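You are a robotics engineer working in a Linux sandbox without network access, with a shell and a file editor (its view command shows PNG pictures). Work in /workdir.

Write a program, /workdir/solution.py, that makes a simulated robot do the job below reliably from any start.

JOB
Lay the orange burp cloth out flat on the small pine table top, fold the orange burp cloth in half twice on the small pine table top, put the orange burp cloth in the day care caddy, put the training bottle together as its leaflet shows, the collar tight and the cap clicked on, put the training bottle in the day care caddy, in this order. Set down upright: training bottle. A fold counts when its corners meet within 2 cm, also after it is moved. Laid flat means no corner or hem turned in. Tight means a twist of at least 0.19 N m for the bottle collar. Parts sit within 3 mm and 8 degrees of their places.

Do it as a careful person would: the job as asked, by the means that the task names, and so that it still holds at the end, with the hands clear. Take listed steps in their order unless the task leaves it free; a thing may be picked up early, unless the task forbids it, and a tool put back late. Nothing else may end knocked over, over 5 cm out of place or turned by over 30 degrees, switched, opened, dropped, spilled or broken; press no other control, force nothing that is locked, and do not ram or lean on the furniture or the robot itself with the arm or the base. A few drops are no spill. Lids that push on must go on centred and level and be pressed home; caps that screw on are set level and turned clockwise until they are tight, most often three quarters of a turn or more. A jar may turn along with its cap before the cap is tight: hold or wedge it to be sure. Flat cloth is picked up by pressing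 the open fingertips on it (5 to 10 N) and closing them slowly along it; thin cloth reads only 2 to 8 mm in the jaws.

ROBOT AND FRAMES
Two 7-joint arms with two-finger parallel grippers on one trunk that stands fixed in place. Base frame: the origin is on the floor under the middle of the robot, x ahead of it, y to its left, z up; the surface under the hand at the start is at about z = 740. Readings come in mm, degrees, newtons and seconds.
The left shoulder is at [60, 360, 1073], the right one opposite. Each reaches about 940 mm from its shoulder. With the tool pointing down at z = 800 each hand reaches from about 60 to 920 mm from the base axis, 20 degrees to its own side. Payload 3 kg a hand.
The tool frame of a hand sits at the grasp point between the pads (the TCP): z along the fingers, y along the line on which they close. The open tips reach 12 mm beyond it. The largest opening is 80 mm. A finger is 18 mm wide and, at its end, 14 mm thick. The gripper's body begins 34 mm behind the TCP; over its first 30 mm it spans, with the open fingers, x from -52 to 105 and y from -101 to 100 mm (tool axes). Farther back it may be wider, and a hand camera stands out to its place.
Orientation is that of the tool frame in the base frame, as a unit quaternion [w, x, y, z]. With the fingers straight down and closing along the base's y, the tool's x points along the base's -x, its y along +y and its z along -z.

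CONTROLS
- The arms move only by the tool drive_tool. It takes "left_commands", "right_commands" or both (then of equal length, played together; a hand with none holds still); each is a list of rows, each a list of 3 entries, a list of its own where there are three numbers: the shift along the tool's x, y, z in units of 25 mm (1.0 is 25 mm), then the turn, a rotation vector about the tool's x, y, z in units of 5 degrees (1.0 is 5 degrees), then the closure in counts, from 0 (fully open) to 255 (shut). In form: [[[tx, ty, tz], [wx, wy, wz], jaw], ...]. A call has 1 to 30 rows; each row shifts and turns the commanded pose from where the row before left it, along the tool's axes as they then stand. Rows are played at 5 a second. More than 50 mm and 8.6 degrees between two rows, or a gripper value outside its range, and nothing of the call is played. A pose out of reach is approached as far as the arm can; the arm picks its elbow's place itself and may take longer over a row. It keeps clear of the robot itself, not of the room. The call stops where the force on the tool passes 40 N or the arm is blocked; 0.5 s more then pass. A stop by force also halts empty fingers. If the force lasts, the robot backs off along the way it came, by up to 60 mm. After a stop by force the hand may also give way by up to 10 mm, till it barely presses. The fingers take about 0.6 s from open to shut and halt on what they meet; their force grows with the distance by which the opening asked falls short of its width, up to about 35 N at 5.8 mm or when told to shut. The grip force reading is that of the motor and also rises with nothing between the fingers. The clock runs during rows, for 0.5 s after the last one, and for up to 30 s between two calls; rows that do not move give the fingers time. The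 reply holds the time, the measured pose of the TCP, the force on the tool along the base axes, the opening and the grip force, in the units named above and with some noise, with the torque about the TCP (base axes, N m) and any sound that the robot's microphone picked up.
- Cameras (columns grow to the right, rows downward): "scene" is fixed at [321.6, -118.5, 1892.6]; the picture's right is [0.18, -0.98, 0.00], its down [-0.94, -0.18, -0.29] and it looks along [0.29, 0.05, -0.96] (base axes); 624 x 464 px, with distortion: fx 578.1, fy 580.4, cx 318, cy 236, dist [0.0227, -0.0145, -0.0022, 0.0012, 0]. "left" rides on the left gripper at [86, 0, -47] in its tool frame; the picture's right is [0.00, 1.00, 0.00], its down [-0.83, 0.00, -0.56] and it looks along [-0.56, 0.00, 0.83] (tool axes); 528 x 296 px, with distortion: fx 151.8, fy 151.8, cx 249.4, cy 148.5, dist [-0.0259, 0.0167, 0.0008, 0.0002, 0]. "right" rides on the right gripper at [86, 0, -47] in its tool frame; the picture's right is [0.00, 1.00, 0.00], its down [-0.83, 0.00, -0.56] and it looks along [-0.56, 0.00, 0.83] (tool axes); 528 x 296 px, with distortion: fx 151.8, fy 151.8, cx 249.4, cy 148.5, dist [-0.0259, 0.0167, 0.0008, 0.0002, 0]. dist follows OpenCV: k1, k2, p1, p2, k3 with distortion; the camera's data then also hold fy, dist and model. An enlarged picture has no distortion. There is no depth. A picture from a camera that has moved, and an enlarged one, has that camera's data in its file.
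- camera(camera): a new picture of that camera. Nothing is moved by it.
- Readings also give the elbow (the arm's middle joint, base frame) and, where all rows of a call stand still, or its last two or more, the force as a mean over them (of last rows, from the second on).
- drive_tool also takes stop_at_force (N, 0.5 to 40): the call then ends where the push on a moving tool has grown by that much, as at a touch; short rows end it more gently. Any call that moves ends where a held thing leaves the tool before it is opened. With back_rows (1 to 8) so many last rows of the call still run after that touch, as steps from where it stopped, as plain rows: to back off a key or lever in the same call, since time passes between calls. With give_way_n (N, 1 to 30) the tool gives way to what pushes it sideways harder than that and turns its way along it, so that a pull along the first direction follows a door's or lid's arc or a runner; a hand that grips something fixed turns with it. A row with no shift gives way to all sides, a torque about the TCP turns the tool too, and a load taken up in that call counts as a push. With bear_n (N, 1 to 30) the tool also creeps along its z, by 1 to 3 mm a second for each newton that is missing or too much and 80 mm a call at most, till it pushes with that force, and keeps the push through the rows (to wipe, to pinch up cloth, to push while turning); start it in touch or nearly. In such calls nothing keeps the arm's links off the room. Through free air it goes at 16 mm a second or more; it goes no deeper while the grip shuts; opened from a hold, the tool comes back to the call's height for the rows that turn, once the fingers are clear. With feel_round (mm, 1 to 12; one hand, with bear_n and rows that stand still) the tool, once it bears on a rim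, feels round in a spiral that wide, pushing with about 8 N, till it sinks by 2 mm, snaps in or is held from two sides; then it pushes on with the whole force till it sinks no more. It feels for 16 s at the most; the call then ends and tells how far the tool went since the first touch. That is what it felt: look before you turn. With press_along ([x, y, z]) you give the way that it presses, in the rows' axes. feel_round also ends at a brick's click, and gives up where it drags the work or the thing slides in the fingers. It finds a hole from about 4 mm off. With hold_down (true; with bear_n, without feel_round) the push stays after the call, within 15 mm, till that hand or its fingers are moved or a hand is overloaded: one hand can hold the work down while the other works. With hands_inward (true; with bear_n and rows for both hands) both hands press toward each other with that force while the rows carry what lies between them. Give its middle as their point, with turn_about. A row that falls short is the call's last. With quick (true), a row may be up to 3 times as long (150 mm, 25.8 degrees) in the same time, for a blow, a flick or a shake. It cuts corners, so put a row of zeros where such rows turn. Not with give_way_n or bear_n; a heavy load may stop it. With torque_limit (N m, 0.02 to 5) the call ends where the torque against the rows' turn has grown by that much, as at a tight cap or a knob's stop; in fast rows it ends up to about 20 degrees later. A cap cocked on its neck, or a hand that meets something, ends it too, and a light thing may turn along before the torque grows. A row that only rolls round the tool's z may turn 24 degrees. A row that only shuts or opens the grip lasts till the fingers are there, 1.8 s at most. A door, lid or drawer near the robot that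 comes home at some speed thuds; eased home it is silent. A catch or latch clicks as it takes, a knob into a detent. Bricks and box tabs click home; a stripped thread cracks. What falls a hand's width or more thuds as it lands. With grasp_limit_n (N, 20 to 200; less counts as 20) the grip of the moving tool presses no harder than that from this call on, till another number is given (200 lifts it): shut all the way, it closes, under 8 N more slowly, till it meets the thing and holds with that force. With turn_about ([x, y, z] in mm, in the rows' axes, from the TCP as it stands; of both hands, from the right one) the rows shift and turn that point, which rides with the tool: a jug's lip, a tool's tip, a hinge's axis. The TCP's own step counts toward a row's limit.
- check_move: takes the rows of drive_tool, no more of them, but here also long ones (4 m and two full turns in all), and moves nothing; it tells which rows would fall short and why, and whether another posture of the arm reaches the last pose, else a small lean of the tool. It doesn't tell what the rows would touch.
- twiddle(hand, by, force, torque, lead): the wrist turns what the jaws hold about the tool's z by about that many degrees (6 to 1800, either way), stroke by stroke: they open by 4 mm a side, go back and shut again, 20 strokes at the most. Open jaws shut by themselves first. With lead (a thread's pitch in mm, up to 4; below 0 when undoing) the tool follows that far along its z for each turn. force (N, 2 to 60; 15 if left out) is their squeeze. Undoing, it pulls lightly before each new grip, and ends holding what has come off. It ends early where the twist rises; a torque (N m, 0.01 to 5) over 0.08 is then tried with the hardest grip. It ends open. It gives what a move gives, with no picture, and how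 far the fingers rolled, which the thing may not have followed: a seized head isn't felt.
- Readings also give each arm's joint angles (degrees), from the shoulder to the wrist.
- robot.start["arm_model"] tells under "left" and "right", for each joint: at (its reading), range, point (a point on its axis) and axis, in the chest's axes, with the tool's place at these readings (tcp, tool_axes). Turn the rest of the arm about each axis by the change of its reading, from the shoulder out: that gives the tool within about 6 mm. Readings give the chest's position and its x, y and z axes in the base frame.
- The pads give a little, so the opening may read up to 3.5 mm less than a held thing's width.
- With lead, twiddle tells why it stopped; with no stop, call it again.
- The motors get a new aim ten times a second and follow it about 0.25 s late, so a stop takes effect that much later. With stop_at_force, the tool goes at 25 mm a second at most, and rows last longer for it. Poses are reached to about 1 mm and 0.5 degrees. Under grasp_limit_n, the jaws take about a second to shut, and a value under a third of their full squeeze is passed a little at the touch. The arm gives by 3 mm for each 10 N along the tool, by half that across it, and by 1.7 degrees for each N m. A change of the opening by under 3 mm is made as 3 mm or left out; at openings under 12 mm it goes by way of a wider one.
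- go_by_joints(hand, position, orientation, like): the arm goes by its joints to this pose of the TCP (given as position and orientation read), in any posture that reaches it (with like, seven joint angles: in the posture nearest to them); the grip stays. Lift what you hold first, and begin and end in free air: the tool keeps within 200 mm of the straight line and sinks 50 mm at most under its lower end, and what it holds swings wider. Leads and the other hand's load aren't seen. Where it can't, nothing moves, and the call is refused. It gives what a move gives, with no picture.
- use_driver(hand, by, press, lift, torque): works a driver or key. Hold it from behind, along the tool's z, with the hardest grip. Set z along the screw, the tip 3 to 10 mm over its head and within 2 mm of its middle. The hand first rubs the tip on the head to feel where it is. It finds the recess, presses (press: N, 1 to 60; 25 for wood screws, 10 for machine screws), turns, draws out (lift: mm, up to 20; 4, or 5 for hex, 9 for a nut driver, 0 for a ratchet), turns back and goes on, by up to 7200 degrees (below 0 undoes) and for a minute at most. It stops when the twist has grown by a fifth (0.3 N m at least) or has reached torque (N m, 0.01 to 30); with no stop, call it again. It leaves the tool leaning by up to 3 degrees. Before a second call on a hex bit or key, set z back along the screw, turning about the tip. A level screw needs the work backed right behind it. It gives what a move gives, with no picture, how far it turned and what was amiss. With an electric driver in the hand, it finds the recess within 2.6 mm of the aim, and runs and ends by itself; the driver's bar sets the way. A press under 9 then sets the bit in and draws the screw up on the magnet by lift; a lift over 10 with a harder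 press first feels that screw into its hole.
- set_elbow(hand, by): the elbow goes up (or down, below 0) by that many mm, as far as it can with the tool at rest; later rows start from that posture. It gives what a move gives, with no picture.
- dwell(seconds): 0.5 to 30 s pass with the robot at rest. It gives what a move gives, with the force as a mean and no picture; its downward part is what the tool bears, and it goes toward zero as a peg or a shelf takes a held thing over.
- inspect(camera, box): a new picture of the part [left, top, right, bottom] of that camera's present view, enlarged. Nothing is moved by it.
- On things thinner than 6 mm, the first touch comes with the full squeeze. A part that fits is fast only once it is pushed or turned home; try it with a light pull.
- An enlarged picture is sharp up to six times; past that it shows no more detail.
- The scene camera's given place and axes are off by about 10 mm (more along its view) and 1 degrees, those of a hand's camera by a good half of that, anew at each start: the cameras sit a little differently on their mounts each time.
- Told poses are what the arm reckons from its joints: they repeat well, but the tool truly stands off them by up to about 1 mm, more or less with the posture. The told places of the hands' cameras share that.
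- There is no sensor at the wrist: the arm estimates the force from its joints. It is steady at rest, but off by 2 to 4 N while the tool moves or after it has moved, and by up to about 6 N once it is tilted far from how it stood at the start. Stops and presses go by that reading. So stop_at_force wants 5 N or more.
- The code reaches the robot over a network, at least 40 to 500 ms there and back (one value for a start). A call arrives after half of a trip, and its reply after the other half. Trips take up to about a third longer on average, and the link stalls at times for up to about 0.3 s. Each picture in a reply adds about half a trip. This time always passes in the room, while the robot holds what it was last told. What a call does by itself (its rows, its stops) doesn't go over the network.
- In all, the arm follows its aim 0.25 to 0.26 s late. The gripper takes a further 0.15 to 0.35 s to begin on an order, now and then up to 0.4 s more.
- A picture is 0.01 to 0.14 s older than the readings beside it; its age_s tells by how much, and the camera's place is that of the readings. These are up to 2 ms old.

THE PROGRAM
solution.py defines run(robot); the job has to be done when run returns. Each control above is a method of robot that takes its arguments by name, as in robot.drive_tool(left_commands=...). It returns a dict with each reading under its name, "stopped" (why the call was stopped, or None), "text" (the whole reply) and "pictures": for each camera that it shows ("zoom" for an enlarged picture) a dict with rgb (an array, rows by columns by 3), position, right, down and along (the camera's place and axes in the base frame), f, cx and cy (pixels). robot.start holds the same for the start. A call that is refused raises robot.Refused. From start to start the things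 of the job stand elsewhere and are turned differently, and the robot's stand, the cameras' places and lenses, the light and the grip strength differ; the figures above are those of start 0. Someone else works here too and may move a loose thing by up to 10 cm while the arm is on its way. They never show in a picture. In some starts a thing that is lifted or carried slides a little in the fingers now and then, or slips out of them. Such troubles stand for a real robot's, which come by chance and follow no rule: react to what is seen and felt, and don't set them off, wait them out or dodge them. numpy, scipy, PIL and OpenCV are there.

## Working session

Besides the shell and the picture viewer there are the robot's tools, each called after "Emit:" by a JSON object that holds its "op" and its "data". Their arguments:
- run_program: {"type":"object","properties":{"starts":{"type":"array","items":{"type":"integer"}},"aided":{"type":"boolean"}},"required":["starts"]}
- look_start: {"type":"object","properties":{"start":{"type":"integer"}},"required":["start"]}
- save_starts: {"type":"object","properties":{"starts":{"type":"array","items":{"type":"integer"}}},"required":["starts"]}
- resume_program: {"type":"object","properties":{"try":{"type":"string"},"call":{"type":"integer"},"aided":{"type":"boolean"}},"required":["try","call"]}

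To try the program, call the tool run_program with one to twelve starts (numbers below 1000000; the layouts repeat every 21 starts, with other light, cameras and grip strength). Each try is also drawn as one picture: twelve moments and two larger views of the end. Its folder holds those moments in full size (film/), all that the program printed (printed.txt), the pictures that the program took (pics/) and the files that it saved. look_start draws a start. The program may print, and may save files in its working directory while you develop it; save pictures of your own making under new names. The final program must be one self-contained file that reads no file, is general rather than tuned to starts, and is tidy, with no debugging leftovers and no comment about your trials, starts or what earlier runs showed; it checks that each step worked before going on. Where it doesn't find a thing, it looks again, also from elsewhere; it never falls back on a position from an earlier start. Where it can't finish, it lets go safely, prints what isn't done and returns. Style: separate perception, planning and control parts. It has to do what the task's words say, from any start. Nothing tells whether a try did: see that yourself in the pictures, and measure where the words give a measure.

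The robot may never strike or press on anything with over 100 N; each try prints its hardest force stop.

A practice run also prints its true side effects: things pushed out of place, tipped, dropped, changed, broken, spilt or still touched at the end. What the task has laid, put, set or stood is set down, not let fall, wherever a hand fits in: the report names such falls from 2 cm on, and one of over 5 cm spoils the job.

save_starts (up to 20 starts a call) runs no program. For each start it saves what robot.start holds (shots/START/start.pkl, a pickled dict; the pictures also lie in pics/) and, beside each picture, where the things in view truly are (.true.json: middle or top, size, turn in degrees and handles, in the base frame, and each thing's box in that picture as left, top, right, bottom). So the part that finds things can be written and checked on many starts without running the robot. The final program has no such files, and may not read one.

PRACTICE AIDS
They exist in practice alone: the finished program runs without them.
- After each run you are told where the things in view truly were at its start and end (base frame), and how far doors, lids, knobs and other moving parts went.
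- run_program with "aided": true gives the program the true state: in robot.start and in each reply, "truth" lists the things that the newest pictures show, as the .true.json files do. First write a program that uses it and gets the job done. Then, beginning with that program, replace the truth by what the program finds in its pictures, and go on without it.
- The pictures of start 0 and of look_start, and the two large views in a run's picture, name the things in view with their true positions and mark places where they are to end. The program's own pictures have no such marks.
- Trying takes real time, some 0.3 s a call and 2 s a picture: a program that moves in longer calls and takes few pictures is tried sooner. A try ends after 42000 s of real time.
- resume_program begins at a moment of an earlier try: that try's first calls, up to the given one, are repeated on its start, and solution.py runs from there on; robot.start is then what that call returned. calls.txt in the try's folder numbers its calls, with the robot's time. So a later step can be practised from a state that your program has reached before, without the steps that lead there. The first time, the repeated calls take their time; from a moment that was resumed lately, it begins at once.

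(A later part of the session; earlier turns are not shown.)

```bash
cd /workdir; cat src/30_vision.py src/40_things.py
```

```text
# ======================================================================================
# Perception: cameras and colours
# ======================================================================================

@dataclass(frozen=True)
class Colour:
    """A sector in the plane of log(red/green) and log(blue/green), with the pine top at its origin."""
    hue: float
    spread: float
    weakest: float
    strongest: float = 9.0


def ramp(value, threshold, width):
    return np.clip(0.5 + (value - threshold) / width, 0, 1)


class Grid:
    """A level lattice of points over a rectangle; the first index runs along x, the second along y."""

    def __init__(self, low, high, pitch):
        self.low, self.pitch = np.array(low, float), pitch
        steps = [np.arange(a, b, pitch) for a, b in zip(low, high)]
        self.xy = np.stack(np.meshgrid(*steps, indexing="ij"), -1)

    @classmethod
    def around(cls, centre, half, pitch):
        return cls(np.asarray(centre)[:2] - half, np.asarray(centre)[:2] + half + pitch / 2, pitch)

    def locate(self, pixels):
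        """Positions of OpenCV's (column, row) points in an image over this grid."""
        return self.low + self.pitch * np.asarray(pixels, float).reshape(-1, 2)[:, ::-1]

    def best(self, scores):
        """The position and the value of the highest score."""
        index = np.unravel_index(np.nan_to_num(scores, nan=-1e9).argmax(), scores.shape)
        return self.xy[index], scores[index]


class View:
    """A hand camera's picture. mount is the camera's error of place and turn, wood the pine top's tint."""

    def __init__(self, picture, mount=np.zeros(6), wood=np.zeros(2)):
        told = np.array([picture["right"], picture["down"], picture["along"]], float)
        self.axes = Rotation.from_rotvec(mount[3:], degrees=True).as_matrix() @ told
        self.centre = picture["pose"][:3] - (TCP_IN_CAMERA + mount[:3]) @ self.axes
        self.focal = np.array([picture["f"], picture.get("fy", picture["f"])], float)
        self.principal = np.array([picture["cx"], picture["cy"]], float)
        self.distortion = np.array(picture.get("dist", np.zeros(5)), float)
        self.rgb, self.wood = np.asarray(picture["rgb"], np.float32), wood

    @cached_property
    def log_colour(self):
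        return np.log(cv2.GaussianBlur(self.rgb, (0, 0), 0.7) + 6.0)

    @cached_property
    def tint(self):
        return (self.log_colour[..., [0, 2]] - self.log_colour[..., [1]] - self.wood).astype(np.float32)

    def likeness(self, colour):
        """For each pixel, from 0 to 1, how well it has that colour."""
        strength = np.linalg.norm(self.tint, axis=2)
        off_hue = np.abs(wrap(np.degrees(np.arctan2(self.tint[..., 1], self.tint[..., 0])) - colour.hue))
        return (ramp(strength, colour.weakest, colour.weakest) * ramp(-strength, -colour.strongest, 0.15)
                * ramp(-off_hue, -colour.spread, 15.0))

    @cached_property
    def wooden(self):
        """For each pixel, from 0 to 1, how well it looks like the pine top."""
        tinted = ramp(-np.linalg.norm(self.tint, axis=2), -0.16, 0.1)
        light = self.log_colour[..., 1]
        usual = np.percentile(light[tinted >= min(0.5, tinted.max())], 70)
        return tinted * ramp(light, usual - 0.4, 0.5)

    @cached_property
    def redness(self):
        """For each pixel, how much redder it is than pine and than anything grey."""
        return self.tint[..., 0] + 0.38 * self.tint[..., 1]

    @cached_property
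    def cloth(self):
        """For each pixel, from 0 to 1, how well it looks like the cloth, whatever its sheen."""
        reddish = ramp(self.redness, 0.095, 0.08) * ramp(-self.redness, -0.5, 0.1)
        glaring = ramp(np.exp(self.log_colour[..., 0]), 215, 20) * self.likeness(Colour(-55, 35, 0.2))
        return np.maximum(reddish * ramp(-self.tint[..., 1], -0.28, 0.1), glaring)

    def project(self, xy, z):
        """Pixels of the points xy (..., 2) at height z; far off the picture for points that are out of view."""
        local = (xy - self.centre[:2]) @ self.axes[:, :2].T + np.multiply.outer(z - self.centre[2], self.axes[:, 2])
        depth = np.maximum(local[..., 2], 1e-3)
        x, y = np.clip(local[..., 0] / depth, -3, 3), np.clip(local[..., 1] / depth, -3, 3)
        k1, k2, p1, p2, k3 = self.distortion
        r2 = x * x + y * y
        gain = 1 + r2 * (k1 + r2 * (k2 + r2 * k3))
        bent = np.stack([x * gain + 2 * p1 * x * y + p2 * (r2 + 2 * x * x),
                         y * gain + p1 * (r2 + 2 * y * y) + 2 * p2 * x * y], -1)
        return bent * self.focal + self.principal

    def sample(self, image, xy, z=TABLE_Z, lowest=BEYOND_FINGERS):
        """The values of image at the points xy (..., 2) at height z; NaN where the camera cannot see them."""
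        pixels = self.project(xy, z).astype(np.float32)
        rows = max(1, int(self.principal[1] + lowest * self.focal[1]))
        values = cv2.remap(np.ascontiguousarray(image[:rows], np.float32), pixels.reshape(-1, pixels.shape[-2], 2),
                           None, cv2.INTER_LINEAR, borderValue=(np.nan,) * 4)
        return values.reshape(pixels.shape[:-1] + image.shape[2:])


def find_wood_tint(pictures):
    """The commonest warm tint straight under the camera, which is that of the pine top."""
    views = [View(picture) for picture in pictures]
    tints = np.concatenate([v.sample(v.tint, Grid.around(v.centre + [120, 0, 0], 250, 4.0).xy).reshape(-1, 2)
                            for v in views])
    tints = tints[np.isfinite(tints[:, 0])]
    warm = tints[(tints[:, 1] < -0.18) & (tints[:, 0] < 0.36)]
    if len(warm) < 500:
        raise Trouble("a hand camera does not see the pine table")
    tint = np.median(warm, axis=0)
    for _ in range(5):
        tint = np.mean(tints[np.linalg.norm(tints - tint, axis=1) < 0.1], axis=0)
    return tint


def blur_within(values, valid, sigma):
    weight = cv2.GaussianBlur(valid.astype(np.float32), (0, 0), sigma)
    return cv2.GaussianBlur(np.where(valid, values, 0).astype(np.float32), (0, 0), sigma) / (weight + 1e-6)


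def find_mount_shift(pictures):
    """How far the black finger pads stand off their usual place before the camera, in pictures of the open hand."""
    top, left = int(pictures[0]["cy"]) + 15, int(pictures[0]["cx"]) - 135
    bright = np.max([np.mean(p["rgb"], axis=2) for p in pictures], axis=0)[top:top + 115, left:left + 270]
    dark = ndimage.binary_opening(bright < 0.47 * np.median(bright), iterations=2)
    blobs = sorted(cv2.findContours(dark.astype(np.uint8), cv2.RETR_EXTERNAL, cv2.CHAIN_APPROX_NONE)[0],
                   key=cv2.contourArea)[-2:]
    if len(blobs) < 2 or cv2.contourArea(blobs[0]) < 350:
        raise Trouble("a hand camera does not see its finger pads")
    moments = [cv2.moments(cv2.convexHull(blob)) for blob in blobs]
    pixels = np.array([[m["m10"] / m["m00"] + left, m["m01"] / m["m00"] + top] for m in moments])
    view = View(pictures[0])
    slopes = cv2.undistortPoints((pixels - view.principal)[:, None] / view.focal, np.eye(3), view.distortion)[:, 0]
    depth = PAD_SPACING / np.linalg.norm(slopes[0] - slopes[1])
    return depth * np.append(slopes.mean(0), 1.0) - PADS_IN_CAMERA


def plane_motion(picture, xy):
    """How the table points xy seem to move for each degree that the camera is turned on its mount, (..., 2, 3)."""
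    view = View(picture)
    rays = np.dstack([xy - view.centre[:2], np.full(xy.shape[:2], TABLE_Z - view.centre[2])]) @ view.axes.T
    columns = []
    for change in np.eye(6)[3:] * 0.1:
        moved = View(picture, change)
        aims = rays @ moved.axes
        seen_at = moved.centre[:2] + aims[..., :2] * (TABLE_Z - moved.centre[2]) / aims[..., 2:]
        columns.append((seen_at - xy) / 0.1)
    return np.stack(columns, -1)


def find_mount_error(pictures, wood):
    """How the camera really sits on its hand; its turn is the one at which the table looks alike from all poses."""
    views = [View(picture, wood=wood) for picture in pictures]
    grid = Grid.around(views[0].centre + [100, 0, 0], 360, 3.0)
    motions = [plane_motion(picture, grid.xy) for picture in pictures]
    prior = np.eye(3) / 0.6 ** 2
    mount = np.append(find_mount_shift(pictures), np.zeros(3))
    for sigma in (4, 4, 4, 2, 2, 2, 1, 1, 1, 1):
        details, slopes, usable = [], [], []
        for picture, view in zip(pictures, views):
            planes = View(picture, mount).sample(np.dstack([view.tint, view.log_colour[..., 1]]), grid.xy)
            wooden = np.linalg.norm(planes[..., :2], axis=2) < 0.17
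            if sigma > 2:
                valid, values = np.isfinite(planes[..., 0]), wooden * 0.3
                near_wood = cv2.GaussianBlur(wooden.astype(np.float32), (0, 0), 3 * sigma) > 0.6
            else:
                valid, values = ndimage.binary_erosion(wooden, iterations=2), planes[..., 2]
                near_wood = valid
            details.append(blur_within(values, valid, sigma) - blur_within(values, valid, 3 * sigma))
            slopes.append(np.stack(np.gradient(details[-1], grid.pitch), -1))
            usable.append(ndimage.binary_erosion(valid, iterations=2 * sigma) & near_wood)
        normal, pull = np.zeros((3, 3)), np.zeros(3)
        for a, b in combinations(range(len(pictures)), 2):
            both = usable[a] & usable[b]
            if both.sum() < 100:
                continue
            miss = (details[a] - details[b])[both]
            change = np.einsum("ni,nij->nj", (slopes[a] + slopes[b])[both] / 2, motions[a][both] - motions[b][both])
            weight = 1 / (miss ** 2 + 4 * np.median(miss ** 2) + 1e-9) / (4 * sigma ** 2)
            normal += change.T @ (change * weight[:, None])
            pull += change.T @ (miss * weight)
        mount[3:] += np.linalg.solve(normal + prior, pull - prior @ mount[3:])
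    return mount


class Eyes:
    """Takes calibrated pictures with the hand cameras."""

    SIZE = np.array([528, 296])

    def __init__(self, robot, arms):
        self.robot, self.arms = robot, arms
        self.calibration = {}

    def picture(self, hand, box=None):
        reply = self.robot.camera(camera=hand) if box is None else self.robot.inspect(camera=hand, box=box)
        return {**reply["pictures"][hand if box is None else "zoom"], "pose": self.arms.pose(hand)}

    def calibrate(self, hand, pictures):
        """Learns a camera from pictures of the table; returns them as views."""
        wood = find_wood_tint(pictures)
        self.calibration[hand] = (find_mount_error(pictures, wood), wood, pictures[0])
        return [View(picture, *self.calibration[hand][:2]) for picture in pictures]

    def look(self, hand, xy=None, half=None, heights=(TABLE_Z,)):
        """The whole view, or the part of it that holds a rectangle about xy at these heights."""
        mount, wood, sample = self.calibration[hand]
        if xy is None:
            return View(self.picture(hand), mount, wood)
        here = self.arms.pose(hand)
        right, down, along = CAMERA_AXES @ tool_axes(here).T
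        whole = View({**sample, "pose": here, "right": right, "down": down, "along": along}, mount)
        corners = np.asarray(xy) + half * np.array([[1, 1], [1, -1], [-1, 1], [-1, -1]])
        pixels = np.clip(np.concatenate([whole.project(corners, z) for z in heights]), 0, self.SIZE)
        size = self.SIZE * np.clip(np.max(np.ptp(pixels, axis=0) / self.SIZE), 1 / 6, 1)
        low = np.clip((pixels.min(0) + pixels.max(0) - size) / 2, 0, self.SIZE - size)
        return View(self.picture(hand, [int(v) for v in (*low, *(low + size))]), mount, wood)


# ======================================================================================
# Perception: the things of the job
# ======================================================================================

TABLE_SIZE = np.array([720.0, 935.0])
CADDY_SIZE, CADDY_RIM_Z, CADDY_FLOOR_Z, CADDY_WALL = np.array([340.0, 210.0]), 800.0, 744.0, 4.0
LEAFLET_SIZE, LEAFLET_HEIGHT = np.array([192.0, 420.0]), 265.0
CLOTH_SIZE = np.array([272.0, 372.0])
CADDY, PAPER = Colour(120, 22, 0.33, 0.8), Colour(112, 35, 0.18, 0.65)


@dataclass(frozen=True)
class Part:
    """A round part of the bottle. profile lists (radius, height) pairs; span is its farthest reach from its axis."""
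    name: str
    colour: Colour
    profile: tuple
    span: float
    height: float


BOTTLE = Part("bottle", Colour(115, 30, 0.13, 0.42), ((32, 0), (32, 4), (28.8, 76), (20.7, 98)), 32, 98)
BAND = Part("name band", Colour(3, 25, 0.35), ((32.7, 0), (32.7, 18)), 33, 18)
RING = Part("handle ring", Colour(-141, 30, 0.25), ((30, 0), (30, 5)), 58, 34)
VENT = Part("air vent", Colour(130, 20, 0.6), ((16.5, 0), (20.5, 10), (20.5, 12), (11.5, 22)), 21, 22)
NIPPLE = Part("nipple", Colour(-70, 18, 0.19), ((20.5, 0), (20.5, 2.5), (5.7, 34)), 21, 37)
COLLAR = Part("collar", Colour(75, 20, 0.55), ((26.2, 0), (26.2, 18), (22.4, 24)), 27, 24)
CAP = Part("cap", Colour(66, 25, 0.22, 0.82), ((25.5, 0), (25.5, 12), (17, 43)), 27, 43)
PARTS = (BOTTLE, BAND, RING, VENT, NIPPLE, COLLAR, CAP)
SEAT_Z = {BAND: 744.0, RING: 818.0, VENT: 828.0, NIPPLE: 840.0, COLLAR: 825.5, CAP: 844.0}
WHOLE = Part("training bottle", BOTTLE.colour, ((32, 0), (33, 22), (30, 83), (26, 116), (17, 147)), 58, 147)


@dataclass
class Box:
    """A level rectangle."""
    centre: np.ndarray
    size: np.ndarray
    yaw: float = 0.0

    def point(self, along, across):
        """The point at these fractions, from -1 to 1, of the half size."""
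        return self.centre + turned(np.stack(np.broadcast_arrays(along, across), -1) * self.size / 2, self.yaw)

    def distance(self, xy):
        """How far points lie outside the rectangle; below 0 inside it."""
        beyond = np.abs(turned(np.asarray(xy) - self.centre, -self.yaw)) - self.size / 2
        return np.linalg.norm(np.maximum(beyond, 0), axis=-1) + np.minimum(beyond.max(-1), 0)

    @property
    def corners(self):
        return self.point(np.array([-1, 1, 1, -1]), np.array([-1, -1, 1, 1]))

    @property
    def low(self):
        return self.corners.min(0)

    @property
    def high(self):
        return self.corners.max(0)


def mean_of_seen(values, least, axis=-1):
    """The mean of the values that are not NaN; NaN where those are fewer than least."""
    seen = np.isfinite(values).sum(axis)
    return np.where(seen >= least, np.nansum(values, axis) / np.maximum(seen, 1), np.nan)


def top_view(views, images, grid, z=TABLE_Z):
    """The mean of the views' images over a grid; NaN where no view reaches."""
    return mean_of_seen(np.array([view.sample(image, grid.xy, z) for view, image in zip(views, images)]), 1, axis=0)


def blurred(view, image, xy, z, millimetres):
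    sigma = millimetres * view.focal[0] / np.linalg.norm(view.centre - [*xy, z])
    return cv2.GaussianBlur(image.astype(np.float32), (0, 0), max(sigma, 0.3))


def edge_contrast(view, image, points, normals, z, margin, lowest=BEYOND_FINGERS):
    """The mean drop of image across an outline of points (..., n, 2) with outward normals."""
    contrast = (view.sample(image, points - margin * normals, z, lowest)
                - view.sample(image, points + margin * normals, z, lowest))
    return mean_of_seen(contrast, 0.6 * points.shape[-2])


def find_step(profile, positions):
    """Where a profile rises most steeply, and by how much."""
    rise = np.nan_to_num(np.convolve(profile, [1, 1, 1, 0, -1, -1, -1], "same") / 3)
    rise[:3] = rise[-3:] = 0
    peak = rise.argmax()
    weights = np.maximum(rise - 0.5 * rise[peak], 0) * (np.abs(np.arange(len(rise)) - peak) < 4)
    return np.sum(weights * positions) / max(weights.sum(), 1e-9), rise[peak]


def find_table(views):
    """The pine top, from its front edge and its left edge."""
    grid = Grid((120, -520), (1000, 620), 2.0)
    wood = top_view(views, [view.wooden for view in views], grid)
    middle = np.abs(grid.xy[0, :, 1]) < 280
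    front, front_step = find_step(mean_of_seen(wood[:, middle], 40), grid.xy[:, 0, 0])
    near = (grid.xy[:, 0, 0] > front + 10) & (grid.xy[:, 0, 0] < front + 380)
    left, left_step = find_step(-mean_of_seen(wood[near][:, grid.xy[0, :, 1] > 150], 40, axis=0),
                                grid.xy[0, grid.xy[0, :, 1] > 150, 1])
    if min(front_step, left_step) < 0.3:
        return None
    return Box(np.array([front, left]) + TABLE_SIZE * [0.5, -0.5], TABLE_SIZE)


def find_front_edge(view, table, y):
    """The x of the table's front edge, from a close view of its bare stretches near y."""
    grid = Grid((table.low[0] - 20, y - 140), (table.low[0] + 20, y + 140), 0.8)
    covered = np.nan_to_num(view.sample(view.cloth, grid.xy)).max(0) > 0.5
    wood = view.sample(view.wooden, grid.xy)[:, ~ndimage.binary_dilation(covered, iterations=12)]
    edge, step = find_step(mean_of_seen(wood, 20), grid.xy[:, 0, 0])
    return edge if step > 0.3 else table.low[0]


def fit_box(views, images, start, outline, z, reach, swing):
    """Shifts and turns the rectangle start till the images drop along outline: (fractions, outward normals)."""
    box, (fractions, normals) = start, outline
    for pitch, turn in ((8.0, 3.0), (2.0, 1.0), (0.7, 0.3)):
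        grid, margin = Grid.around(box.centre, reach, pitch), max(pitch, 2.0)
        smooth = [blurred(view, image, box.centre, z, 0.6 * margin) for view, image in zip(views, images)]
        fits = []
        for yaw in box.yaw + np.arange(-swing, swing + turn / 2, turn):
            points = grid.xy[..., None, :] + turned(fractions * box.size / 2, yaw)
            scores = [edge_contrast(view, image, points, turned(normals, yaw), z, margin)
                      for view, image in zip(views, smooth)]
            fits.append((*grid.best(mean_of_seen(np.array(scores), (len(views) + 1) // 2, axis=0)), yaw))
        centre, score, yaw = max(fits, key=lambda fit: np.nan_to_num(fit[1]))
        box, reach, swing = Box(centre, box.size, yaw), 1.5 * pitch, turn
    return box if score > 0.2 else None


def sides(*spans):
    """The outline for fit_box from (outward normal, from, to) for each side that is to be used."""
    points = [np.array(normal) + np.outer(np.linspace(a, b, int(12 * (b - a)) + 2), np.abs(normal[::-1]))
              for normal, a, b in spans]
    return np.concatenate(points), np.concatenate([np.tile(s[0], (len(p), 1)) for s, p in zip(spans, points)])


def find_caddy(views, table):
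    images = [view.likeness(CADDY) for view in views]
    grid = Grid(table.low, table.high, 5.0)
    filled = ndimage.uniform_filter(np.nan_to_num(top_view(views, images, grid, CADDY_RIM_Z)), CADDY_SIZE // 5,
                                    mode="constant")
    start = Box(grid.best(np.where(grid.xy[..., 1] < table.centre[1] - 100, filled, 0))[0], CADDY_SIZE)
    outline = sides(((0, 1), -0.8, 0.8), ((0, -1), -0.8, 0.8), ((1, 0), -0.7, 0.7), ((-1, 0), -0.7, 0.7))
    return fit_box(views, images, start, outline, CADDY_RIM_Z, 56.0, 24.0)


def find_leaflet(views, table):
    """The footprint of the standing leaflet, from its lower front edge."""
    start = Box(table.centre + [200.0, 0.0], LEAFLET_SIZE)
    outline = sides(((-1, 0), -0.98, 0.98), ((0, 1), -0.95, -0.8), ((0, -1), -0.95, -0.8))
    return fit_box(views, [view.likeness(PAPER) for view in views], start, outline, TABLE_Z, 160.0, 21.0)


def outline_match(view, image, part, places, base_z, margin, lowest=BEYOND_FINGERS):
    """How well image draws the outline of a part that stands at base_z, for each of its places (..., 2)."""
    radii, heights = np.array(part.profile, float).T
    drop = view.centre[2] - base_z
    gains = drop / np.maximum(drop - heights, 1.0)
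    normals = heading(np.arange(0.0, 360.0, 15.0)).T
    offsets = places - view.centre[:2]
    outermost = (gains * ((offsets @ normals.T)[..., None] + radii)).argmax(-1)
    rim = view.centre[:2] + gains[outermost, None] * (offsets[..., None, :] + radii[outermost, None] * normals)
    return edge_contrast(view, image, rim, normals, base_z, margin, lowest)


def find_upright(views, marks, low, high, lowest=BEYOND_FINGERS, allowed=None):
    """The axis of a stack of (part, base height) at an allowed place between low and high, and how well it fits."""
    layers = [(view, view.likeness(part.colour), part, z) for view in views for part, z in marks]
    grid = Grid(low, high, 4.0)
    for margin in (4.0, 1.5):
        middle = grid.xy.mean((0, 1))
        scores = [outline_match(view, blurred(view, image, middle, z, 0.6 * margin), part, grid.xy, z, margin, lowest)
                  for view, image, part, z in layers]
        scores = mean_of_seen(np.array(scores), (len(layers) + 1) // 2, axis=0)
        place, score = grid.best(np.where(allowed(grid.xy), scores, np.nan) if allowed else scores)
        grid = Grid.around(place, 5.0, 0.25)
    return place, np.nan_to_num(score)


def find_handles(views, place, base_z=TABLE_Z):
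    """The direction of the ring's handles, as a bearing."""
    angles, scores = np.arange(0.0, 180.0, 2.0), []
    for view in views:
        image = blurred(view, view.likeness(RING.colour), place, base_z, 1.5)
        scores += [view.sample(image, place + radius * heading(angles).T, base_z + height)
                   for radius, height in ((36, 4), (-36, 4), (42, 6), (-42, 6))]
    return angles[np.nan_to_num(scores).sum(0).argmax()]


@dataclass
class Cloth:
    """The cloth as seen from above. Its corners run near right, far right, far left, near left."""
    outline: np.ndarray
    area: float
    box: Box
    corners: np.ndarray


def find_cloth(view, centre, half, places, z=TABLE_Z + 3):
    """The cloth, if all of it is in view within half of centre; places tells where parts of a like colour stand."""
    grid = Grid.around(centre, half, 1.0)
    likeness = view.sample(view.cloth, grid.xy, z)
    for part in {BAND, NIPPLE} & set(places):
        likeness[np.linalg.norm(grid.xy - places[part], axis=2) < part.span + 8] *= 0
    mask = cv2.morphologyEx((np.nan_to_num(likeness) > 0.5).astype(np.uint8), cv2.MORPH_OPEN, np.ones((3, 3)))
    mask = cv2.morphologyEx(mask, cv2.MORPH_CLOSE, cv2.getStructuringElement(cv2.MORPH_ELLIPSE, (13, 13)))
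    contours = cv2.findContours(mask, cv2.RETR_EXTERNAL, cv2.CHAIN_APPROX_NONE)[0]
    contour = max(contours, key=cv2.contourArea, default=None)
    if contour is None or cv2.contourArea(contour) < 0.1 * CLOTH_SIZE.prod():
        return None
    unseen = ndimage.binary_dilation(np.isnan(likeness), iterations=3, border_value=1)
    if unseen[contour[:, 0, 1], contour[:, 0, 0]].any():
        return None
    outline = grid.locate(contour)
    middle, size, angle = cv2.minAreaRect(outline.astype(np.float32))
    yaw = wrap(angle, period=90.0)
    box = Box(np.array(middle), np.array(size if abs(wrap(angle - yaw, period=180.0)) < 45 else size[::-1]), yaw)
    return Cloth(outline, cv2.contourArea(contour), box, find_corners(outline))


def find_corners(outline):
    """The ends of the longest diagonal and the points farthest from it on either side."""
    hull = cv2.convexHull(outline.astype(np.float32))[:, 0].astype(float)
    lengths = np.linalg.norm(hull[:, None] - hull, axis=2)
    first, second = hull[list(np.unravel_index(lengths.argmax(), lengths.shape))]
    aside = (hull - first) @ turned(second - first, 90.0)
    corners = np.array([first, hull[aside.argmin()], second, hull[aside.argmax()]])
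    offsets = corners - corners.mean(0)
    return np.roll(corners, -np.argmin([abs(wrap(bearing(o) + 135.0)) for o in offsets]), axis=0)


def lane(start, direction, steps, width):
    """Points in lines side by side that run from start in a direction, (lines, steps, 2)."""
    return start + turned(np.stack(np.meshgrid(steps, np.arange(-width / 2, width / 2, 0.5)), -1), direction)


def find_hem(view, start, direction, width):
    """How far the cloth reaches from start in a direction, as a mean over a lane of that width."""
    steps = np.arange(0.0, 150.0, 0.5)
    seen = view.sample(view.cloth, lane(start, direction, steps, width), TABLE_Z + 2, WHOLE_PICTURE)
    return np.mean((ndimage.binary_opening(np.nan_to_num(seen) > 0.5, iterations=2) * steps).max(1))


def find_pale_hem(view, start, direction):
    """How far the cloth reaches where a low view makes it pale: to the steepest fall of its redness."""
    steps = np.arange(30.0, 150.0)
    seen = view.sample(view.redness.clip(-0.03, 0.17), lane(start, direction, steps, 16.0), TABLE_Z + 2, WHOLE_PICTURE)
    return find_step(-mean_of_seen(seen, 8, axis=0), steps)[0]


def cloth_has_moved(view, cloth, centre):
    """Whether the cloth's outline near centre differs from what it was."""
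    grid = Grid.around(centre, 90.0, 3.0)
    seen = view.sample(view.cloth, grid.xy, TABLE_Z + 3)
    known = np.zeros(seen.shape, np.uint8)
    cv2.fillPoly(known, [np.round((cloth.outline - grid.low) / grid.pitch).astype(np.int32)[:, ::-1]], 1)
    missing = ndimage.binary_erosion(known, iterations=3, border_value=1) & (seen < 0.2)
    extra = ~ndimage.binary_dilation(known, iterations=8) & (seen > 0.8)
    return ndimage.binary_opening(missing | extra, iterations=1).sum() * grid.pitch ** 2 > 500
```

```bash
cd /workdir; cat src/50_planning.py src/60_station.py
```

```text
# ======================================================================================
# Planning
# ======================================================================================

NEAREST, FARTHEST, YAW_RANGE = 225.0, 700.0, 157.0
SAFE_Z, CROSSING_Z, HOVER_Z, ON_CLOTH_Z = 1090.0, 950.0, 850.0, 753.0
PITCHES = (0, 7, -7, 14, -14, 20, -20, 27, 34)
REST = {LEFT: pose((400, 380), SAFE_Z, -90), RIGHT: pose((570, -320), SAFE_Z, 90)}


@dataclass(frozen=True)
class Grip:
    """How a part is held: the TCP's height over its base, its width there, and the opening before the hold."""
    height: float
    width: float
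    opening: float


GRIPS = {BOTTLE: Grip(92, 41.5, 66), BAND: Grip(23, 64, 80), RING: Grip(13.5, 59, 78), VENT: Grip(27, 22, 42),
         NIPPLE: Grip(35.5, 10.5, 40), COLLAR: Grip(22, 52.5, 72), CAP: Grip(28, 46, 66), WHOLE: Grip(124, 51, 72)}


def stretch(hand, hand_pose):
    """The distance from the shoulder to the wrist."""
    along = tool_axes(hand_pose)[:, 2]
    flange = hand_pose[:3] - 207 * along - SHOULDER[hand]
    return np.linalg.norm(flange - 88 * unit(flange - (flange @ along) * along))


def in_reach(hand, *poses, nearest=NEAREST):
    return all(nearest <= stretch(hand, p) <= FARTHEST and abs(p[3] - middle_yaw(hand, p)) <= YAW_RANGE + 0.1
               for p in poses)


def within_yaw_range(hand, hand_pose):
    middle = middle_yaw(hand, hand_pose)
    return pose(hand_pose, hand_pose[2], np.clip(hand_pose[3], middle - YAW_RANGE, middle + YAW_RANGE), hand_pose[4:])


def plan_lookout(hand, camera_xy, distance, yaw, tilt):
    """The pose for a view from straight over camera_xy, or of the same spot from as near as the arm reaches."""
    outward = unit(np.asarray(camera_xy) - SHOULDER[hand][:2])
    for offset in np.outer(sorted(range(-400, 300, 10), key=abs), outward):
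        squint = np.degrees(np.arctan(offset @ heading(yaw) / distance))
        goal = within_yaw_range(hand, camera_over([*(camera_xy + offset), TABLE_Z], distance, yaw, tilt + squint))
        if NEAREST <= stretch(hand, goal) <= FARTHEST - 10:
            return goal
    raise Trouble("a place on the table is out of the cameras' reach")


def between(start, goal, step=25.0, turn=10.0):
    """Poses along the straight way from start to goal, without start."""
    change = goal - start
    count = int(np.ceil(max(np.linalg.norm(change[:3]) / step, (abs(change[3]) + np.hypot(*change[4:])) / turn, 1)))
    return [start + change * i / count for i in range(1, count + 1)]


def hand_boxes(opening, load=None):
    """The hand, and the part that it holds, as boxes in the tool's axes: (low corner, high corner)."""
    half = opening / 2
    boxes = [((-9, -half - 14, -12), (9, half + 14, TIP)), ((-11, -half - 34, -34), (11, half + 34, -12)),
             ((-32, -101, -100), (32, 101, -34)), ((-52, -45, -100), (110, 45, -34)), ((-60, -60, -300), (60, 60, -100))]
    if load:
        boxes.append(((-load.span, -load.span, GRIPS[load].height - load.height),
                      (load.span, load.span, GRIPS[load].height)))
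    return np.array(boxes, float)


def clearance(points, poses, boxes):
    """The least distance between the obstacle points and the hand's boxes at any of the poses."""
    least = np.inf
    for hand_pose in poses:
        near = points[np.linalg.norm(points[:, :2] - hand_pose[:2], axis=1) < 220]
        local = ((near - hand_pose[:3]) @ tool_axes(hand_pose))[:, None]
        gaps = np.maximum(np.maximum(boxes[:, 0] - local, local - boxes[:, 1]), 0)
        least = min(least, np.linalg.norm(gaps, axis=2).min(initial=np.inf))
    return least


def first_clear(hand, ways, points, boxes):
    """The first of the ways, each a list of poses, that is within reach and clear of the obstacle points, or None."""
    for way in ways:
        track = [way[0], *(p for a, b in zip(way, way[1:]) for p in between(a, b))]
        if in_reach(hand, *way, nearest=190.0) and clearance(points, track, boxes) > 4:
            return way
    return None


@dataclass
class Scene:
    """Where things are: places holds the parts that stand on the table, fitted those that are on the bottle."""
    table: Box
    caddy: Box
    leaflet: Box
    places: dict
    fitted: tuple = ()
    handles: float = 0.0

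    @property
    def stack_top(self):
        return max([TABLE_Z + BOTTLE.height] + [SEAT_Z[part] + part.height for part in self.fitted if part is not RING])

    def marks(self, part):
        """The parts, with their base heights, by which a thing that stands on the table is best seen."""
        on_it = self.fitted if part in (BOTTLE, WHOLE) else ()
        return [(mark, SEAT_Z[mark]) for mark in (BAND, RING) if mark in on_it] or [(part, TABLE_Z)]

    def ring_z(self, part):
        """The height of the handle ring if it is, or is on, that part."""
        return dict(self.marks(part)).get(RING)

    @property
    def front(self):
        return self.table.low[0]

    def could_stand(self, part, xy):
        """Rules out places where the leaflet would be taken for the bottle, or the collar for the cap."""
        free = self.leaflet.distance(xy) > 10
        if part is CAP and COLLAR in self.places:
            free &= np.linalg.norm(xy - self.places[COLLAR], axis=-1) > 18
        return free

    def obstacles(self, without=()):
        """Points on everything that a hand could run into."""
        line = np.linspace(-1, 1, 23)
        rim = np.concatenate([self.caddy.point(a, b) for a, b in ((line, 1), (line, -1), (1, line), (-1, line))])
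        layers = [(rim, CADDY_RIM_Z), (rim, TABLE_Z + 30)]
        layers += [(self.leaflet.point(depth, line), TABLE_Z + LEAFLET_HEIGHT * (1 - abs(depth)))
                   for depth in np.linspace(-1, 0.4, 15)]
        next_door = np.c_[self.table.centre[0] + line * TABLE_SIZE[0] / 2, np.full(len(line), self.table.high[1])]
        layers += [(next_door + [0, aside], TABLE_Z + 36) for aside in (35, 70, 105)]
        layers += [(next_door[14:] + [0, 125], TABLE_Z + height) for height in range(60, 280, 40)]
        circle = heading(np.arange(0.0, 360.0, 20.0)).T
        for part, place in self.places.items():
            if part in without:
                continue
            layers += [(place + radius * circle, TABLE_Z + height) for radius, height in part.profile]
            if part in (BOTTLE, WHOLE):
                layers += [(place + 30 * circle, z) for z in np.linspace(TABLE_Z + 20, self.stack_top, 6)]
            if self.ring_z(part):
                layers += [(place + np.outer([-radius, radius], heading(self.handles)), self.ring_z(part) + height)
                           for radius, height in ((42, 6), (55, 16), (58, 34))]
        return np.concatenate([np.c_[xy, np.full(len(xy), z)] for xy, z in layers])


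def drawn_in(hand, hand_pose):
    """The pose, shifted level toward the shoulder as far as it lies beyond the arm's reach."""
    inward = unit(SHOULDER[hand][:2] - hand_pose[:2])
    for _ in range(3):
        hand_pose = shifted(hand_pose, *(max(0.0, stretch(hand, hand_pose) - FARTHEST) * inward))
    return hand_pose


def plan_route(scene, hand, start, goal, boxes, without=()):
    """Waypoints up or down, across and on to goal: as low as is clear, if need be by the lane before the leaflet."""
    points, clear_x = scene.obstacles(without), scene.leaflet.low[0] - 130
    low, high = sorted((start[2], goal[2]))
    usual, top = np.clip(CROSSING_Z, low, high), max(high, SAFE_Z)
    for z in [*np.arange(usual, top, 20.0), top]:
        first, last = (drawn_in(hand, pose(p, z, p[3], p[4:])) for p in (start, goal))
        detour = [shifted(p, dx=min(0.0, clear_x - p[0])) for p in (first, last)]
        for way in ([first, last], [first, *detour, last]):
            if clearance(points, [p for a, b in zip(way, way[1:]) for p in between(a, b)], boxes) > 10:
                return [*way, goal]
    return [first, last, goal]


def gripping(place, z, yaw, pitch):
    """A pose whose wrist leans about the jaw axis only, so that an upright part stays upright at any yaw."""
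    return pose(place, z, yaw, pitch * heading(yaw))


def plan_grasp(scene, hand, part, place, near_yaw, pitches=PITCHES, handles=None):
    """The pose in which to take a part from place, or to leave it there, and its clearance; None if out of reach."""
    points, boxes = scene.obstacles([part]), hand_boxes(GRIPS[part].opening)
    z, options = TABLE_Z + GRIPS[part].height, []
    for pitch in pitches:
        for yaw in middle_yaw(hand, place) + np.arange(-150.0, 151.0, 10.0):
            grasp = gripping(place, z + 0.15 * abs(pitch), yaw, pitch)
            askew = 0.0 if handles is None else abs(wrap(yaw - handles, period=180.0))
            if askew <= 35 and in_reach(hand, grasp, shifted(grasp, dz=100), nearest=190.0):
                room = clearance(points, [grasp, shifted(grasp, dz=40)], boxes)
                cost = -min(room, 8) * 3 - min(room, 25) + abs(pitch) + 0.02 * abs(yaw - near_yaw) + 0.1 * askew
                options.append((cost, grasp, room))
        if options and pitch == 0 and min(options, key=lambda option: option[0])[2] > 8:
            break
    return min(options, key=lambda option: option[0])[1:] if options else None


def plan_flat_cloth(scene):
    """Where the cloth is to lie flat: square to the table, between the caddy, the leaflet and the front edge."""
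    x = min(max(540.0, scene.front + 170), scene.leaflet.low[0] - CLOTH_SIZE[0] / 2 - 50)
    return Box(np.array([x, scene.caddy.high[1] + 42 + CLOTH_SIZE[1] / 2]), CLOTH_SIZE)


def cloth_zone_gap(scene, part, places):
    """How far a part at these places stays clear of all that the cloth and the hands sweep while folding."""
    flat = plan_flat_cloth(scene)
    low, high = np.array([scene.front - 100, flat.low[1]]), flat.high + 14
    gap = Box((low + high) / 2, high - low).distance(places)
    if part is not BOTTLE:
        return gap - part.span - 4
    camera_lane = Box(np.array([flat.centre[0] + 20, flat.high[1]]), np.array([250.0, 190.0]))
    return np.minimum(gap - 85, camera_lane.distance(places) - part.span - 8)


def free_places(scene, part):
    """Places on the left half of the table with the room that a part would have there."""
    grid = Grid(scene.table.low + [45, 420], scene.table.high - [100, 35], 10.0)
    places = grid.xy.reshape(-1, 2)
    room = scene.leaflet.distance(places) - 110
    for other, place in scene.places.items():
        if other is not part:
            room = np.minimum(room, np.linalg.norm(places - place, axis=1) - other.span - part.span - 30 * (other is BOTTLE))
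    distance = np.linalg.norm(places - SHOULDER[LEFT][:2], axis=1)
    easy = (distance > 315) & (distance < 760)
    return places[easy], room[easy]


def plan_parking(scene, part, keep_cloth_zone=True):
    """A free place for a part, near to where it stands."""
    places, room = free_places(scene, part)
    if keep_cloth_zone:
        room = np.where(cloth_zone_gap(scene, part, places) > 5, room, -np.inf)
    way = np.linalg.norm(places - scene.places[part], axis=1)
    best = np.argmax(np.minimum(room, 40) - 0.04 * way)
    if room[best] < 5:
        raise Trouble(f"there is no room to set the {part.name} aside")
    return places[best]


def plan_bench(scene):
    """Where the bottle is put together: clear of everything and within easy reach of both hands."""
    places, room = free_places(scene, BOTTLE)
    wanted = np.array([max(scene.front + 110, 460.0), 0.0])
    return places[np.argmax(np.minimum(room, 70) - 0.2 * np.linalg.norm(places - wanted, axis=1))]


def plan_corner_pull(scene, hand, cloth, flat, index):
    """Where a hand's shut fingertips press on a corner and where they slide it; None if there is no room for that."""
    side = 1 if hand == LEFT else -1
    ends = [(c[index], unit(c[(index + 2) % 4] - c[index])) for c in (cloth.corners, flat.corners)]
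    aside, back = np.array([0.0, -side]), unit(SHOULDER[hand][:2] - cloth.corners[index])
    leans = [np.zeros(2)] + [angle * way for angle in (8, 16, 22) for way in (aside, back, unit(aside + back))]
    choices = sorted(product(range(28, 70, 4), leans, (90, 45, 135, 0, -45)),
                     key=lambda choice: 2 * choice[0] + np.linalg.norm(choice[1]) + 20 * (choice[2] < 0))
    ways = ([pose(corner + inset * inward, ON_CLOTH_Z + 0.15 * np.linalg.norm(lean), -side * yaw, lean)
             for corner, inward in ends] for inset, lean, yaw in choices)
    return first_clear(hand, ways, scene.obstacles(), hand_boxes(0.0))


def plan_spreading(scene, cloth, flat):
    """The next pull, hand -> way, on the diagonal that needs it most; by one hand if there is no room for two."""
    misses = np.linalg.norm(cloth.corners - flat.corners, axis=1)
    for right, left in sorted(((0, 2), (1, 3)), key=lambda pair: (
            np.linalg.norm(cloth.corners[pair[0]] - cloth.corners[pair[1]]) - misses[[*pair]].max())):
        ways = {hand: way for hand, index in ((LEFT, left), (RIGHT, right))
                if (way := plan_corner_pull(scene, hand, cloth, flat, index))}
        wrists = [way[0][:3] - 200 * tool_axes(way[0])[:, 2] for way in ways.values()]
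        if len(ways) == 2 and np.linalg.norm(wrists[0] - wrists[1]) > 270:
            return ways
        for hand, (start, goal) in ways.items():
            if (goal - start)[:2] @ unit(start[:2] - cloth.corners.mean(0)) > 25:
                return {hand: [start, goal]}
    raise Trouble("there is no room for the hands at the cloth's corners")


def plan_first_fold(scene, cloth):
    """For each hand, the pinch on the cloth's middle line, then the way that lays both halves down together."""
    middles = {RIGHT: cloth.corners[:2].mean(0), LEFT: cloth.corners[2:].mean(0)}
    across = unit(middles[LEFT] - middles[RIGHT])
    along, points, ways = turned(across, -90.0), scene.obstacles(), {}
    stations = ((0, 0), (0, 135), (-130, 135), (-130, 118), (-80, 98), (30, 30), (70, 11), (100, 19))
    for hand, outward in ((LEFT, across), (RIGHT, -across)):
        options = ([pose(middles[hand] + (ahead - 3) * along - inset * outward, ON_CLOTH_Z + 0.15 * lean + up,
                         bearing(-outward), -lean * outward) for ahead, up in stations]
                   for inset in (16, 24, 32) for lean in (0, 8, 16, 22))
        ways[hand] = first_clear(hand, options, points, hand_boxes(48.0))
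        if ways[hand] is None:
            raise Trouble(f"there is no room for the {hand} hand at the cloth")
    return ways


def scooping(tip, roll, opening=0.0):
    """The pose, jaws along x and wrist leaning back by roll, that has the near finger's inner tip at tip."""
    result = pose(tip, tip[2], 90.0, (-roll, 0.0))
    result[:3] += tool_axes(result) @ [0.0, -opening / 2, -TIP]
    return result


def plan_scoop(front, y, roll):
    """Places for the near fingertip: down before the table, in under the overhanging hems, up onto the top."""
    depth = FULL_OPENING * np.sin(np.radians(roll)) - 5
    stations = ((-39, 80), (-39, 0), (-35, -0.55 * depth), (-23, -0.83 * depth), (-7, -depth), (-4, -5), (0, 4),
                (7.5, 5))
    return [np.array([front + ahead, y, TABLE_Z + up]) for ahead, up in stations]


def plan_second_fold(held, goal):
    """The way on which the scooped hems roll over from the fingertips' place held to goal."""
    return [scooping(held + [15, 0, 31], 10), scooping(held + [60, 0, 52], -8), scooping(held + [130, 0, 52], -15),
            scooping(goal + [-50, 0, 23], 0), scooping(goal, 0)]


def plan_laying_in(caddy, hanging):
    """The way that lays the cloth, which hangs that far from the fingertips, along the far half of the caddy."""
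    first = CADDY_SIZE[0] / 2 - CADDY_WALL - 30
    last = first - hanging - 15
    stations = ((first, 254), (first, hanging + 8), (first - 25, hanging - 15), (last + 20, 46), (last, 14),
                (last - 40, 14))
    return [pose(caddy.centre + turned([along, 16.0], caddy.yaw), CADDY_FLOOR_Z + up + TIP, 90 + caddy.yaw)
            for along, up in stations]


def plan_standing_in(caddy, cloth):
    """The pose in which the right hand leaves the bottle in the caddy, between its near wall and the cloth."""
    wall = CADDY_WALL - CADDY_SIZE[0] / 2
    hems = turned(cloth.outline - caddy.centre, -caddy.yaw)[:, 0].min()
    place = caddy.centre + turned([np.clip((wall + hems) / 2, wall + 44, wall + 62), 0.0], caddy.yaw)
    for pitch in (0, 7, 14, 20):
        release = gripping(place, CADDY_FLOOR_Z + GRIPS[WHOLE].height + 0.15 * pitch, 0.0, pitch)
        if in_reach(RIGHT, release, shifted(release, dz=100)):
            break
    return release


# ======================================================================================
# The job: looking around and moving about
# ======================================================================================

class Station:
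    """The robot at its table, with what it knows of the scene."""

    def __init__(self, robot):
        self.arms = Arms(robot)
        self.eyes = Eyes(robot, self.arms)
        self.scene = None
        self.load = {LEFT: None, RIGHT: None}

    def travel(self, hand, goal, opening=None, step=40.0):
        load = self.load[hand]
        widest = max(self.arms.opening(hand), opening or 0.0)
        route = plan_route(self.scene, hand, self.arms.pose(hand), goal, hand_boxes(widest, load), [load])
        if opening is not None:
            self.arms.asked_opening[hand] = opening
        if hand == RIGHT:
            self.arms.straighten_right_arm()
            for waypoint in route[:-1]:
                if not self.arms.is_at({hand: waypoint}, 3.0):
                    self.arms.move(hand, waypoint, step=step)
                    self.arms.straighten_right_arm()
            route = route[-1:]
        self.arms.move(hand, *route, step=step)

    def rest(self, *hands):
        for hand in hands:
            if np.linalg.norm(self.arms.pose(hand) - REST[hand]) > 10:
                self.travel(hand, REST[hand])

    def look_down(self, hand, camera_xy, distance, yaw, tilt, *window):
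        self.travel(hand, plan_lookout(hand, camera_xy, distance, yaw, tilt), FULL_OPENING)
        return self.eyes.look(hand, *window)

    def calibrate(self):
        """Learns both hand cameras; returns the views taken for that."""
        hands, pictures = {LEFT: 210.0, RIGHT: -190.0}, {LEFT: [], RIGHT: []}
        self.arms.move_together({hand: pose(self.arms.pose(hand), SAFE_Z) for hand in hands})
        for yaw, tilt in ((0, 22), (-55, 22), (0, 0), (55, 22)):
            self.arms.move_together({hand: camera_over([470.0, y, TABLE_Z], 390.0, yaw, tilt)
                                     for hand, y in hands.items()}, rest=1)
            for hand in hands:
                pictures[hand].append(self.eyes.picture(hand))
        return [view for hand in hands for view in self.eyes.calibrate(hand, pictures[hand])]

    def survey(self):
        views = self.calibrate()
        self.arms.move(LEFT, REST[LEFT])
        table = self.search("table", find_table, views, [(540, -100), (400, 0)], 390.0, 15.0)
        x, y = max(table.low[0] + 130, 440.0), table.centre[1]
        leaflet = self.search("leaflet", lambda seen: find_leaflet(seen[-1:], table), [],
                              [(x, y), (x + 60, y + 60), (x, y - 80)], 390.0, 0.0)
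        self.scene = Scene(table, Box(table.centre, np.zeros(2)), leaflet, {})
        self.locate_caddy()
        self.rest(RIGHT)
        self.locate_parts(PARTS)

    def search(self, name, finder, views, lookouts, distance, tilt):
        """Runs finder on the views at hand, then with more that the right hand takes from high up."""
        for lookout in [None] * bool(views) + lookouts:
            if lookout is not None:
                self.arms.try_move({RIGHT: [camera_over([*lookout, TABLE_Z], distance, 0.0, tilt)]}, rest=1)
                views = views + [self.eyes.look(RIGHT)]
            found = finder(views)
            if found is not None:
                return found
        raise Trouble(f"the {name} was not found")

    def locate_caddy(self):
        table = self.scene.table
        for along, across in ((200, 170), (140, 260), (260, 240)):
            view = self.look_down(RIGHT, np.maximum(table.low + [along, across], [480, -420]), 390.0, 0.0, 22.0)
            caddy = find_caddy([view], table)
            if caddy is not None:
                self.scene.caddy = caddy
                return
        raise Trouble("the caddy was not found")

    def look_into_caddy(self):
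        """The cloth as it lies in the caddy."""
        caddy = self.scene.caddy
        for along in (0.3, 0.0, 0.5):
            view = self.look_down(RIGHT, caddy.point(along, 0), 300.0, 90.0, 22.0, caddy.centre, CADDY_SIZE / 2 + 10)
            cloth = find_cloth(view, caddy.centre, CADDY_SIZE / 2 + 10, {}, CADDY_FLOOR_Z + 6)
            if cloth is not None and caddy.distance(cloth.outline).max() < 0:
                return cloth
        raise Trouble("the cloth does not lie in the caddy")

    def locate_parts(self, parts):
        """Finds upright parts on the table with the left hand's camera, from more sides while one is missing."""
        table, missing = self.scene.table, list(parts)
        low, high = table.low + [0, 250], table.high + [-60, 10]
        for lookouts in (((170, -170), (340, -170)), ((120, -20), (400, -40)), ((150, -400), (300, -380))):
            views = [self.look_down(LEFT, (table.low[0] + along, table.high[1] + across), 400.0, -90.0, 20.0,
                                    (table.low[0] + along, table.high[1] + across + 5), np.array([280, 240]))
                     for along, across in lookouts]
            for part in list(missing):
                if self.note_part(views, part, low, high, 0.3):
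                    missing.remove(part)
            if not missing:
                return
        raise Trouble(f"the {missing[0].name} was not found standing on the table")

    def note_part(self, views, part, low, high, least):
        """Notes where a part stands if the views show it well enough between these corners; returns whether they do."""
        scene, marks = self.scene, self.scene.marks(part)
        place, score = find_upright(views, marks, low, high, allowed=lambda xy: scene.could_stand(part, xy))
        against_white = part is BOTTLE and place[1] > scene.table.high[1] - 50
        if score < (0.6 * least if against_white or marks[0][0] is not part else least):
            return False
        scene.places[part] = place
        if scene.ring_z(part):
            scene.handles = find_handles(views, place, scene.ring_z(part))
        return True

    def sight(self, hand, part):
        """Looks from where the hand is at the place of a part; returns whether it stands there, and notes just where."""
        place = self.scene.places[part]
        view = self.eyes.look(hand, place, 62.0, (TABLE_Z, TABLE_Z + part.height))
        return self.note_part([view], part, place - 20, place + 21, 0.3)

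    def touch_down(self, hand, lowest, force=5.0, step=1.5):
        """Lowers a hand till it touches something or its TCP is at lowest; returns whether it touched."""
        here = self.arms.pose(hand)
        goal = pose(here, lowest, here[3], here[4:])
        return self.arms.try_move({hand: [goal]}, step=step, stop_at_force=force) is not None

    def lift(self, hands, by, step=30.0):
        """Takes the push off slowly, then goes straight up."""
        poses = {hand: self.arms.pose(hand) for hand in hands}
        self.arms.try_move({hand: [shifted(p, dz=10)] for hand, p in poses.items()}, step=5.0)
        self.arms.try_move({hand: [shifted(p, dz=by)] for hand, p in poses.items()}, step=step)

    def let_go(self):
        """Sets down whatever the hands hold and takes them clear."""
        for hand in (LEFT, RIGHT):
            with suppress(Trouble):
                if self.arms.asked_opening[hand] == 0 and self.arms.opening(hand) > 0.6:
                    self.touch_down(hand, TABLE_Z + TIP + 5, force=6.0, step=5.0)
                    self.arms.set_opening([hand], min(self.arms.opening(hand) + 20, FULL_OPENING))
            with suppress(Trouble):
                self.load[hand] = None
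                self.lift([hand], max(10.0, 980.0 - self.arms.pose(hand)[2]))
                if self.scene:
                    self.rest(hand)
```

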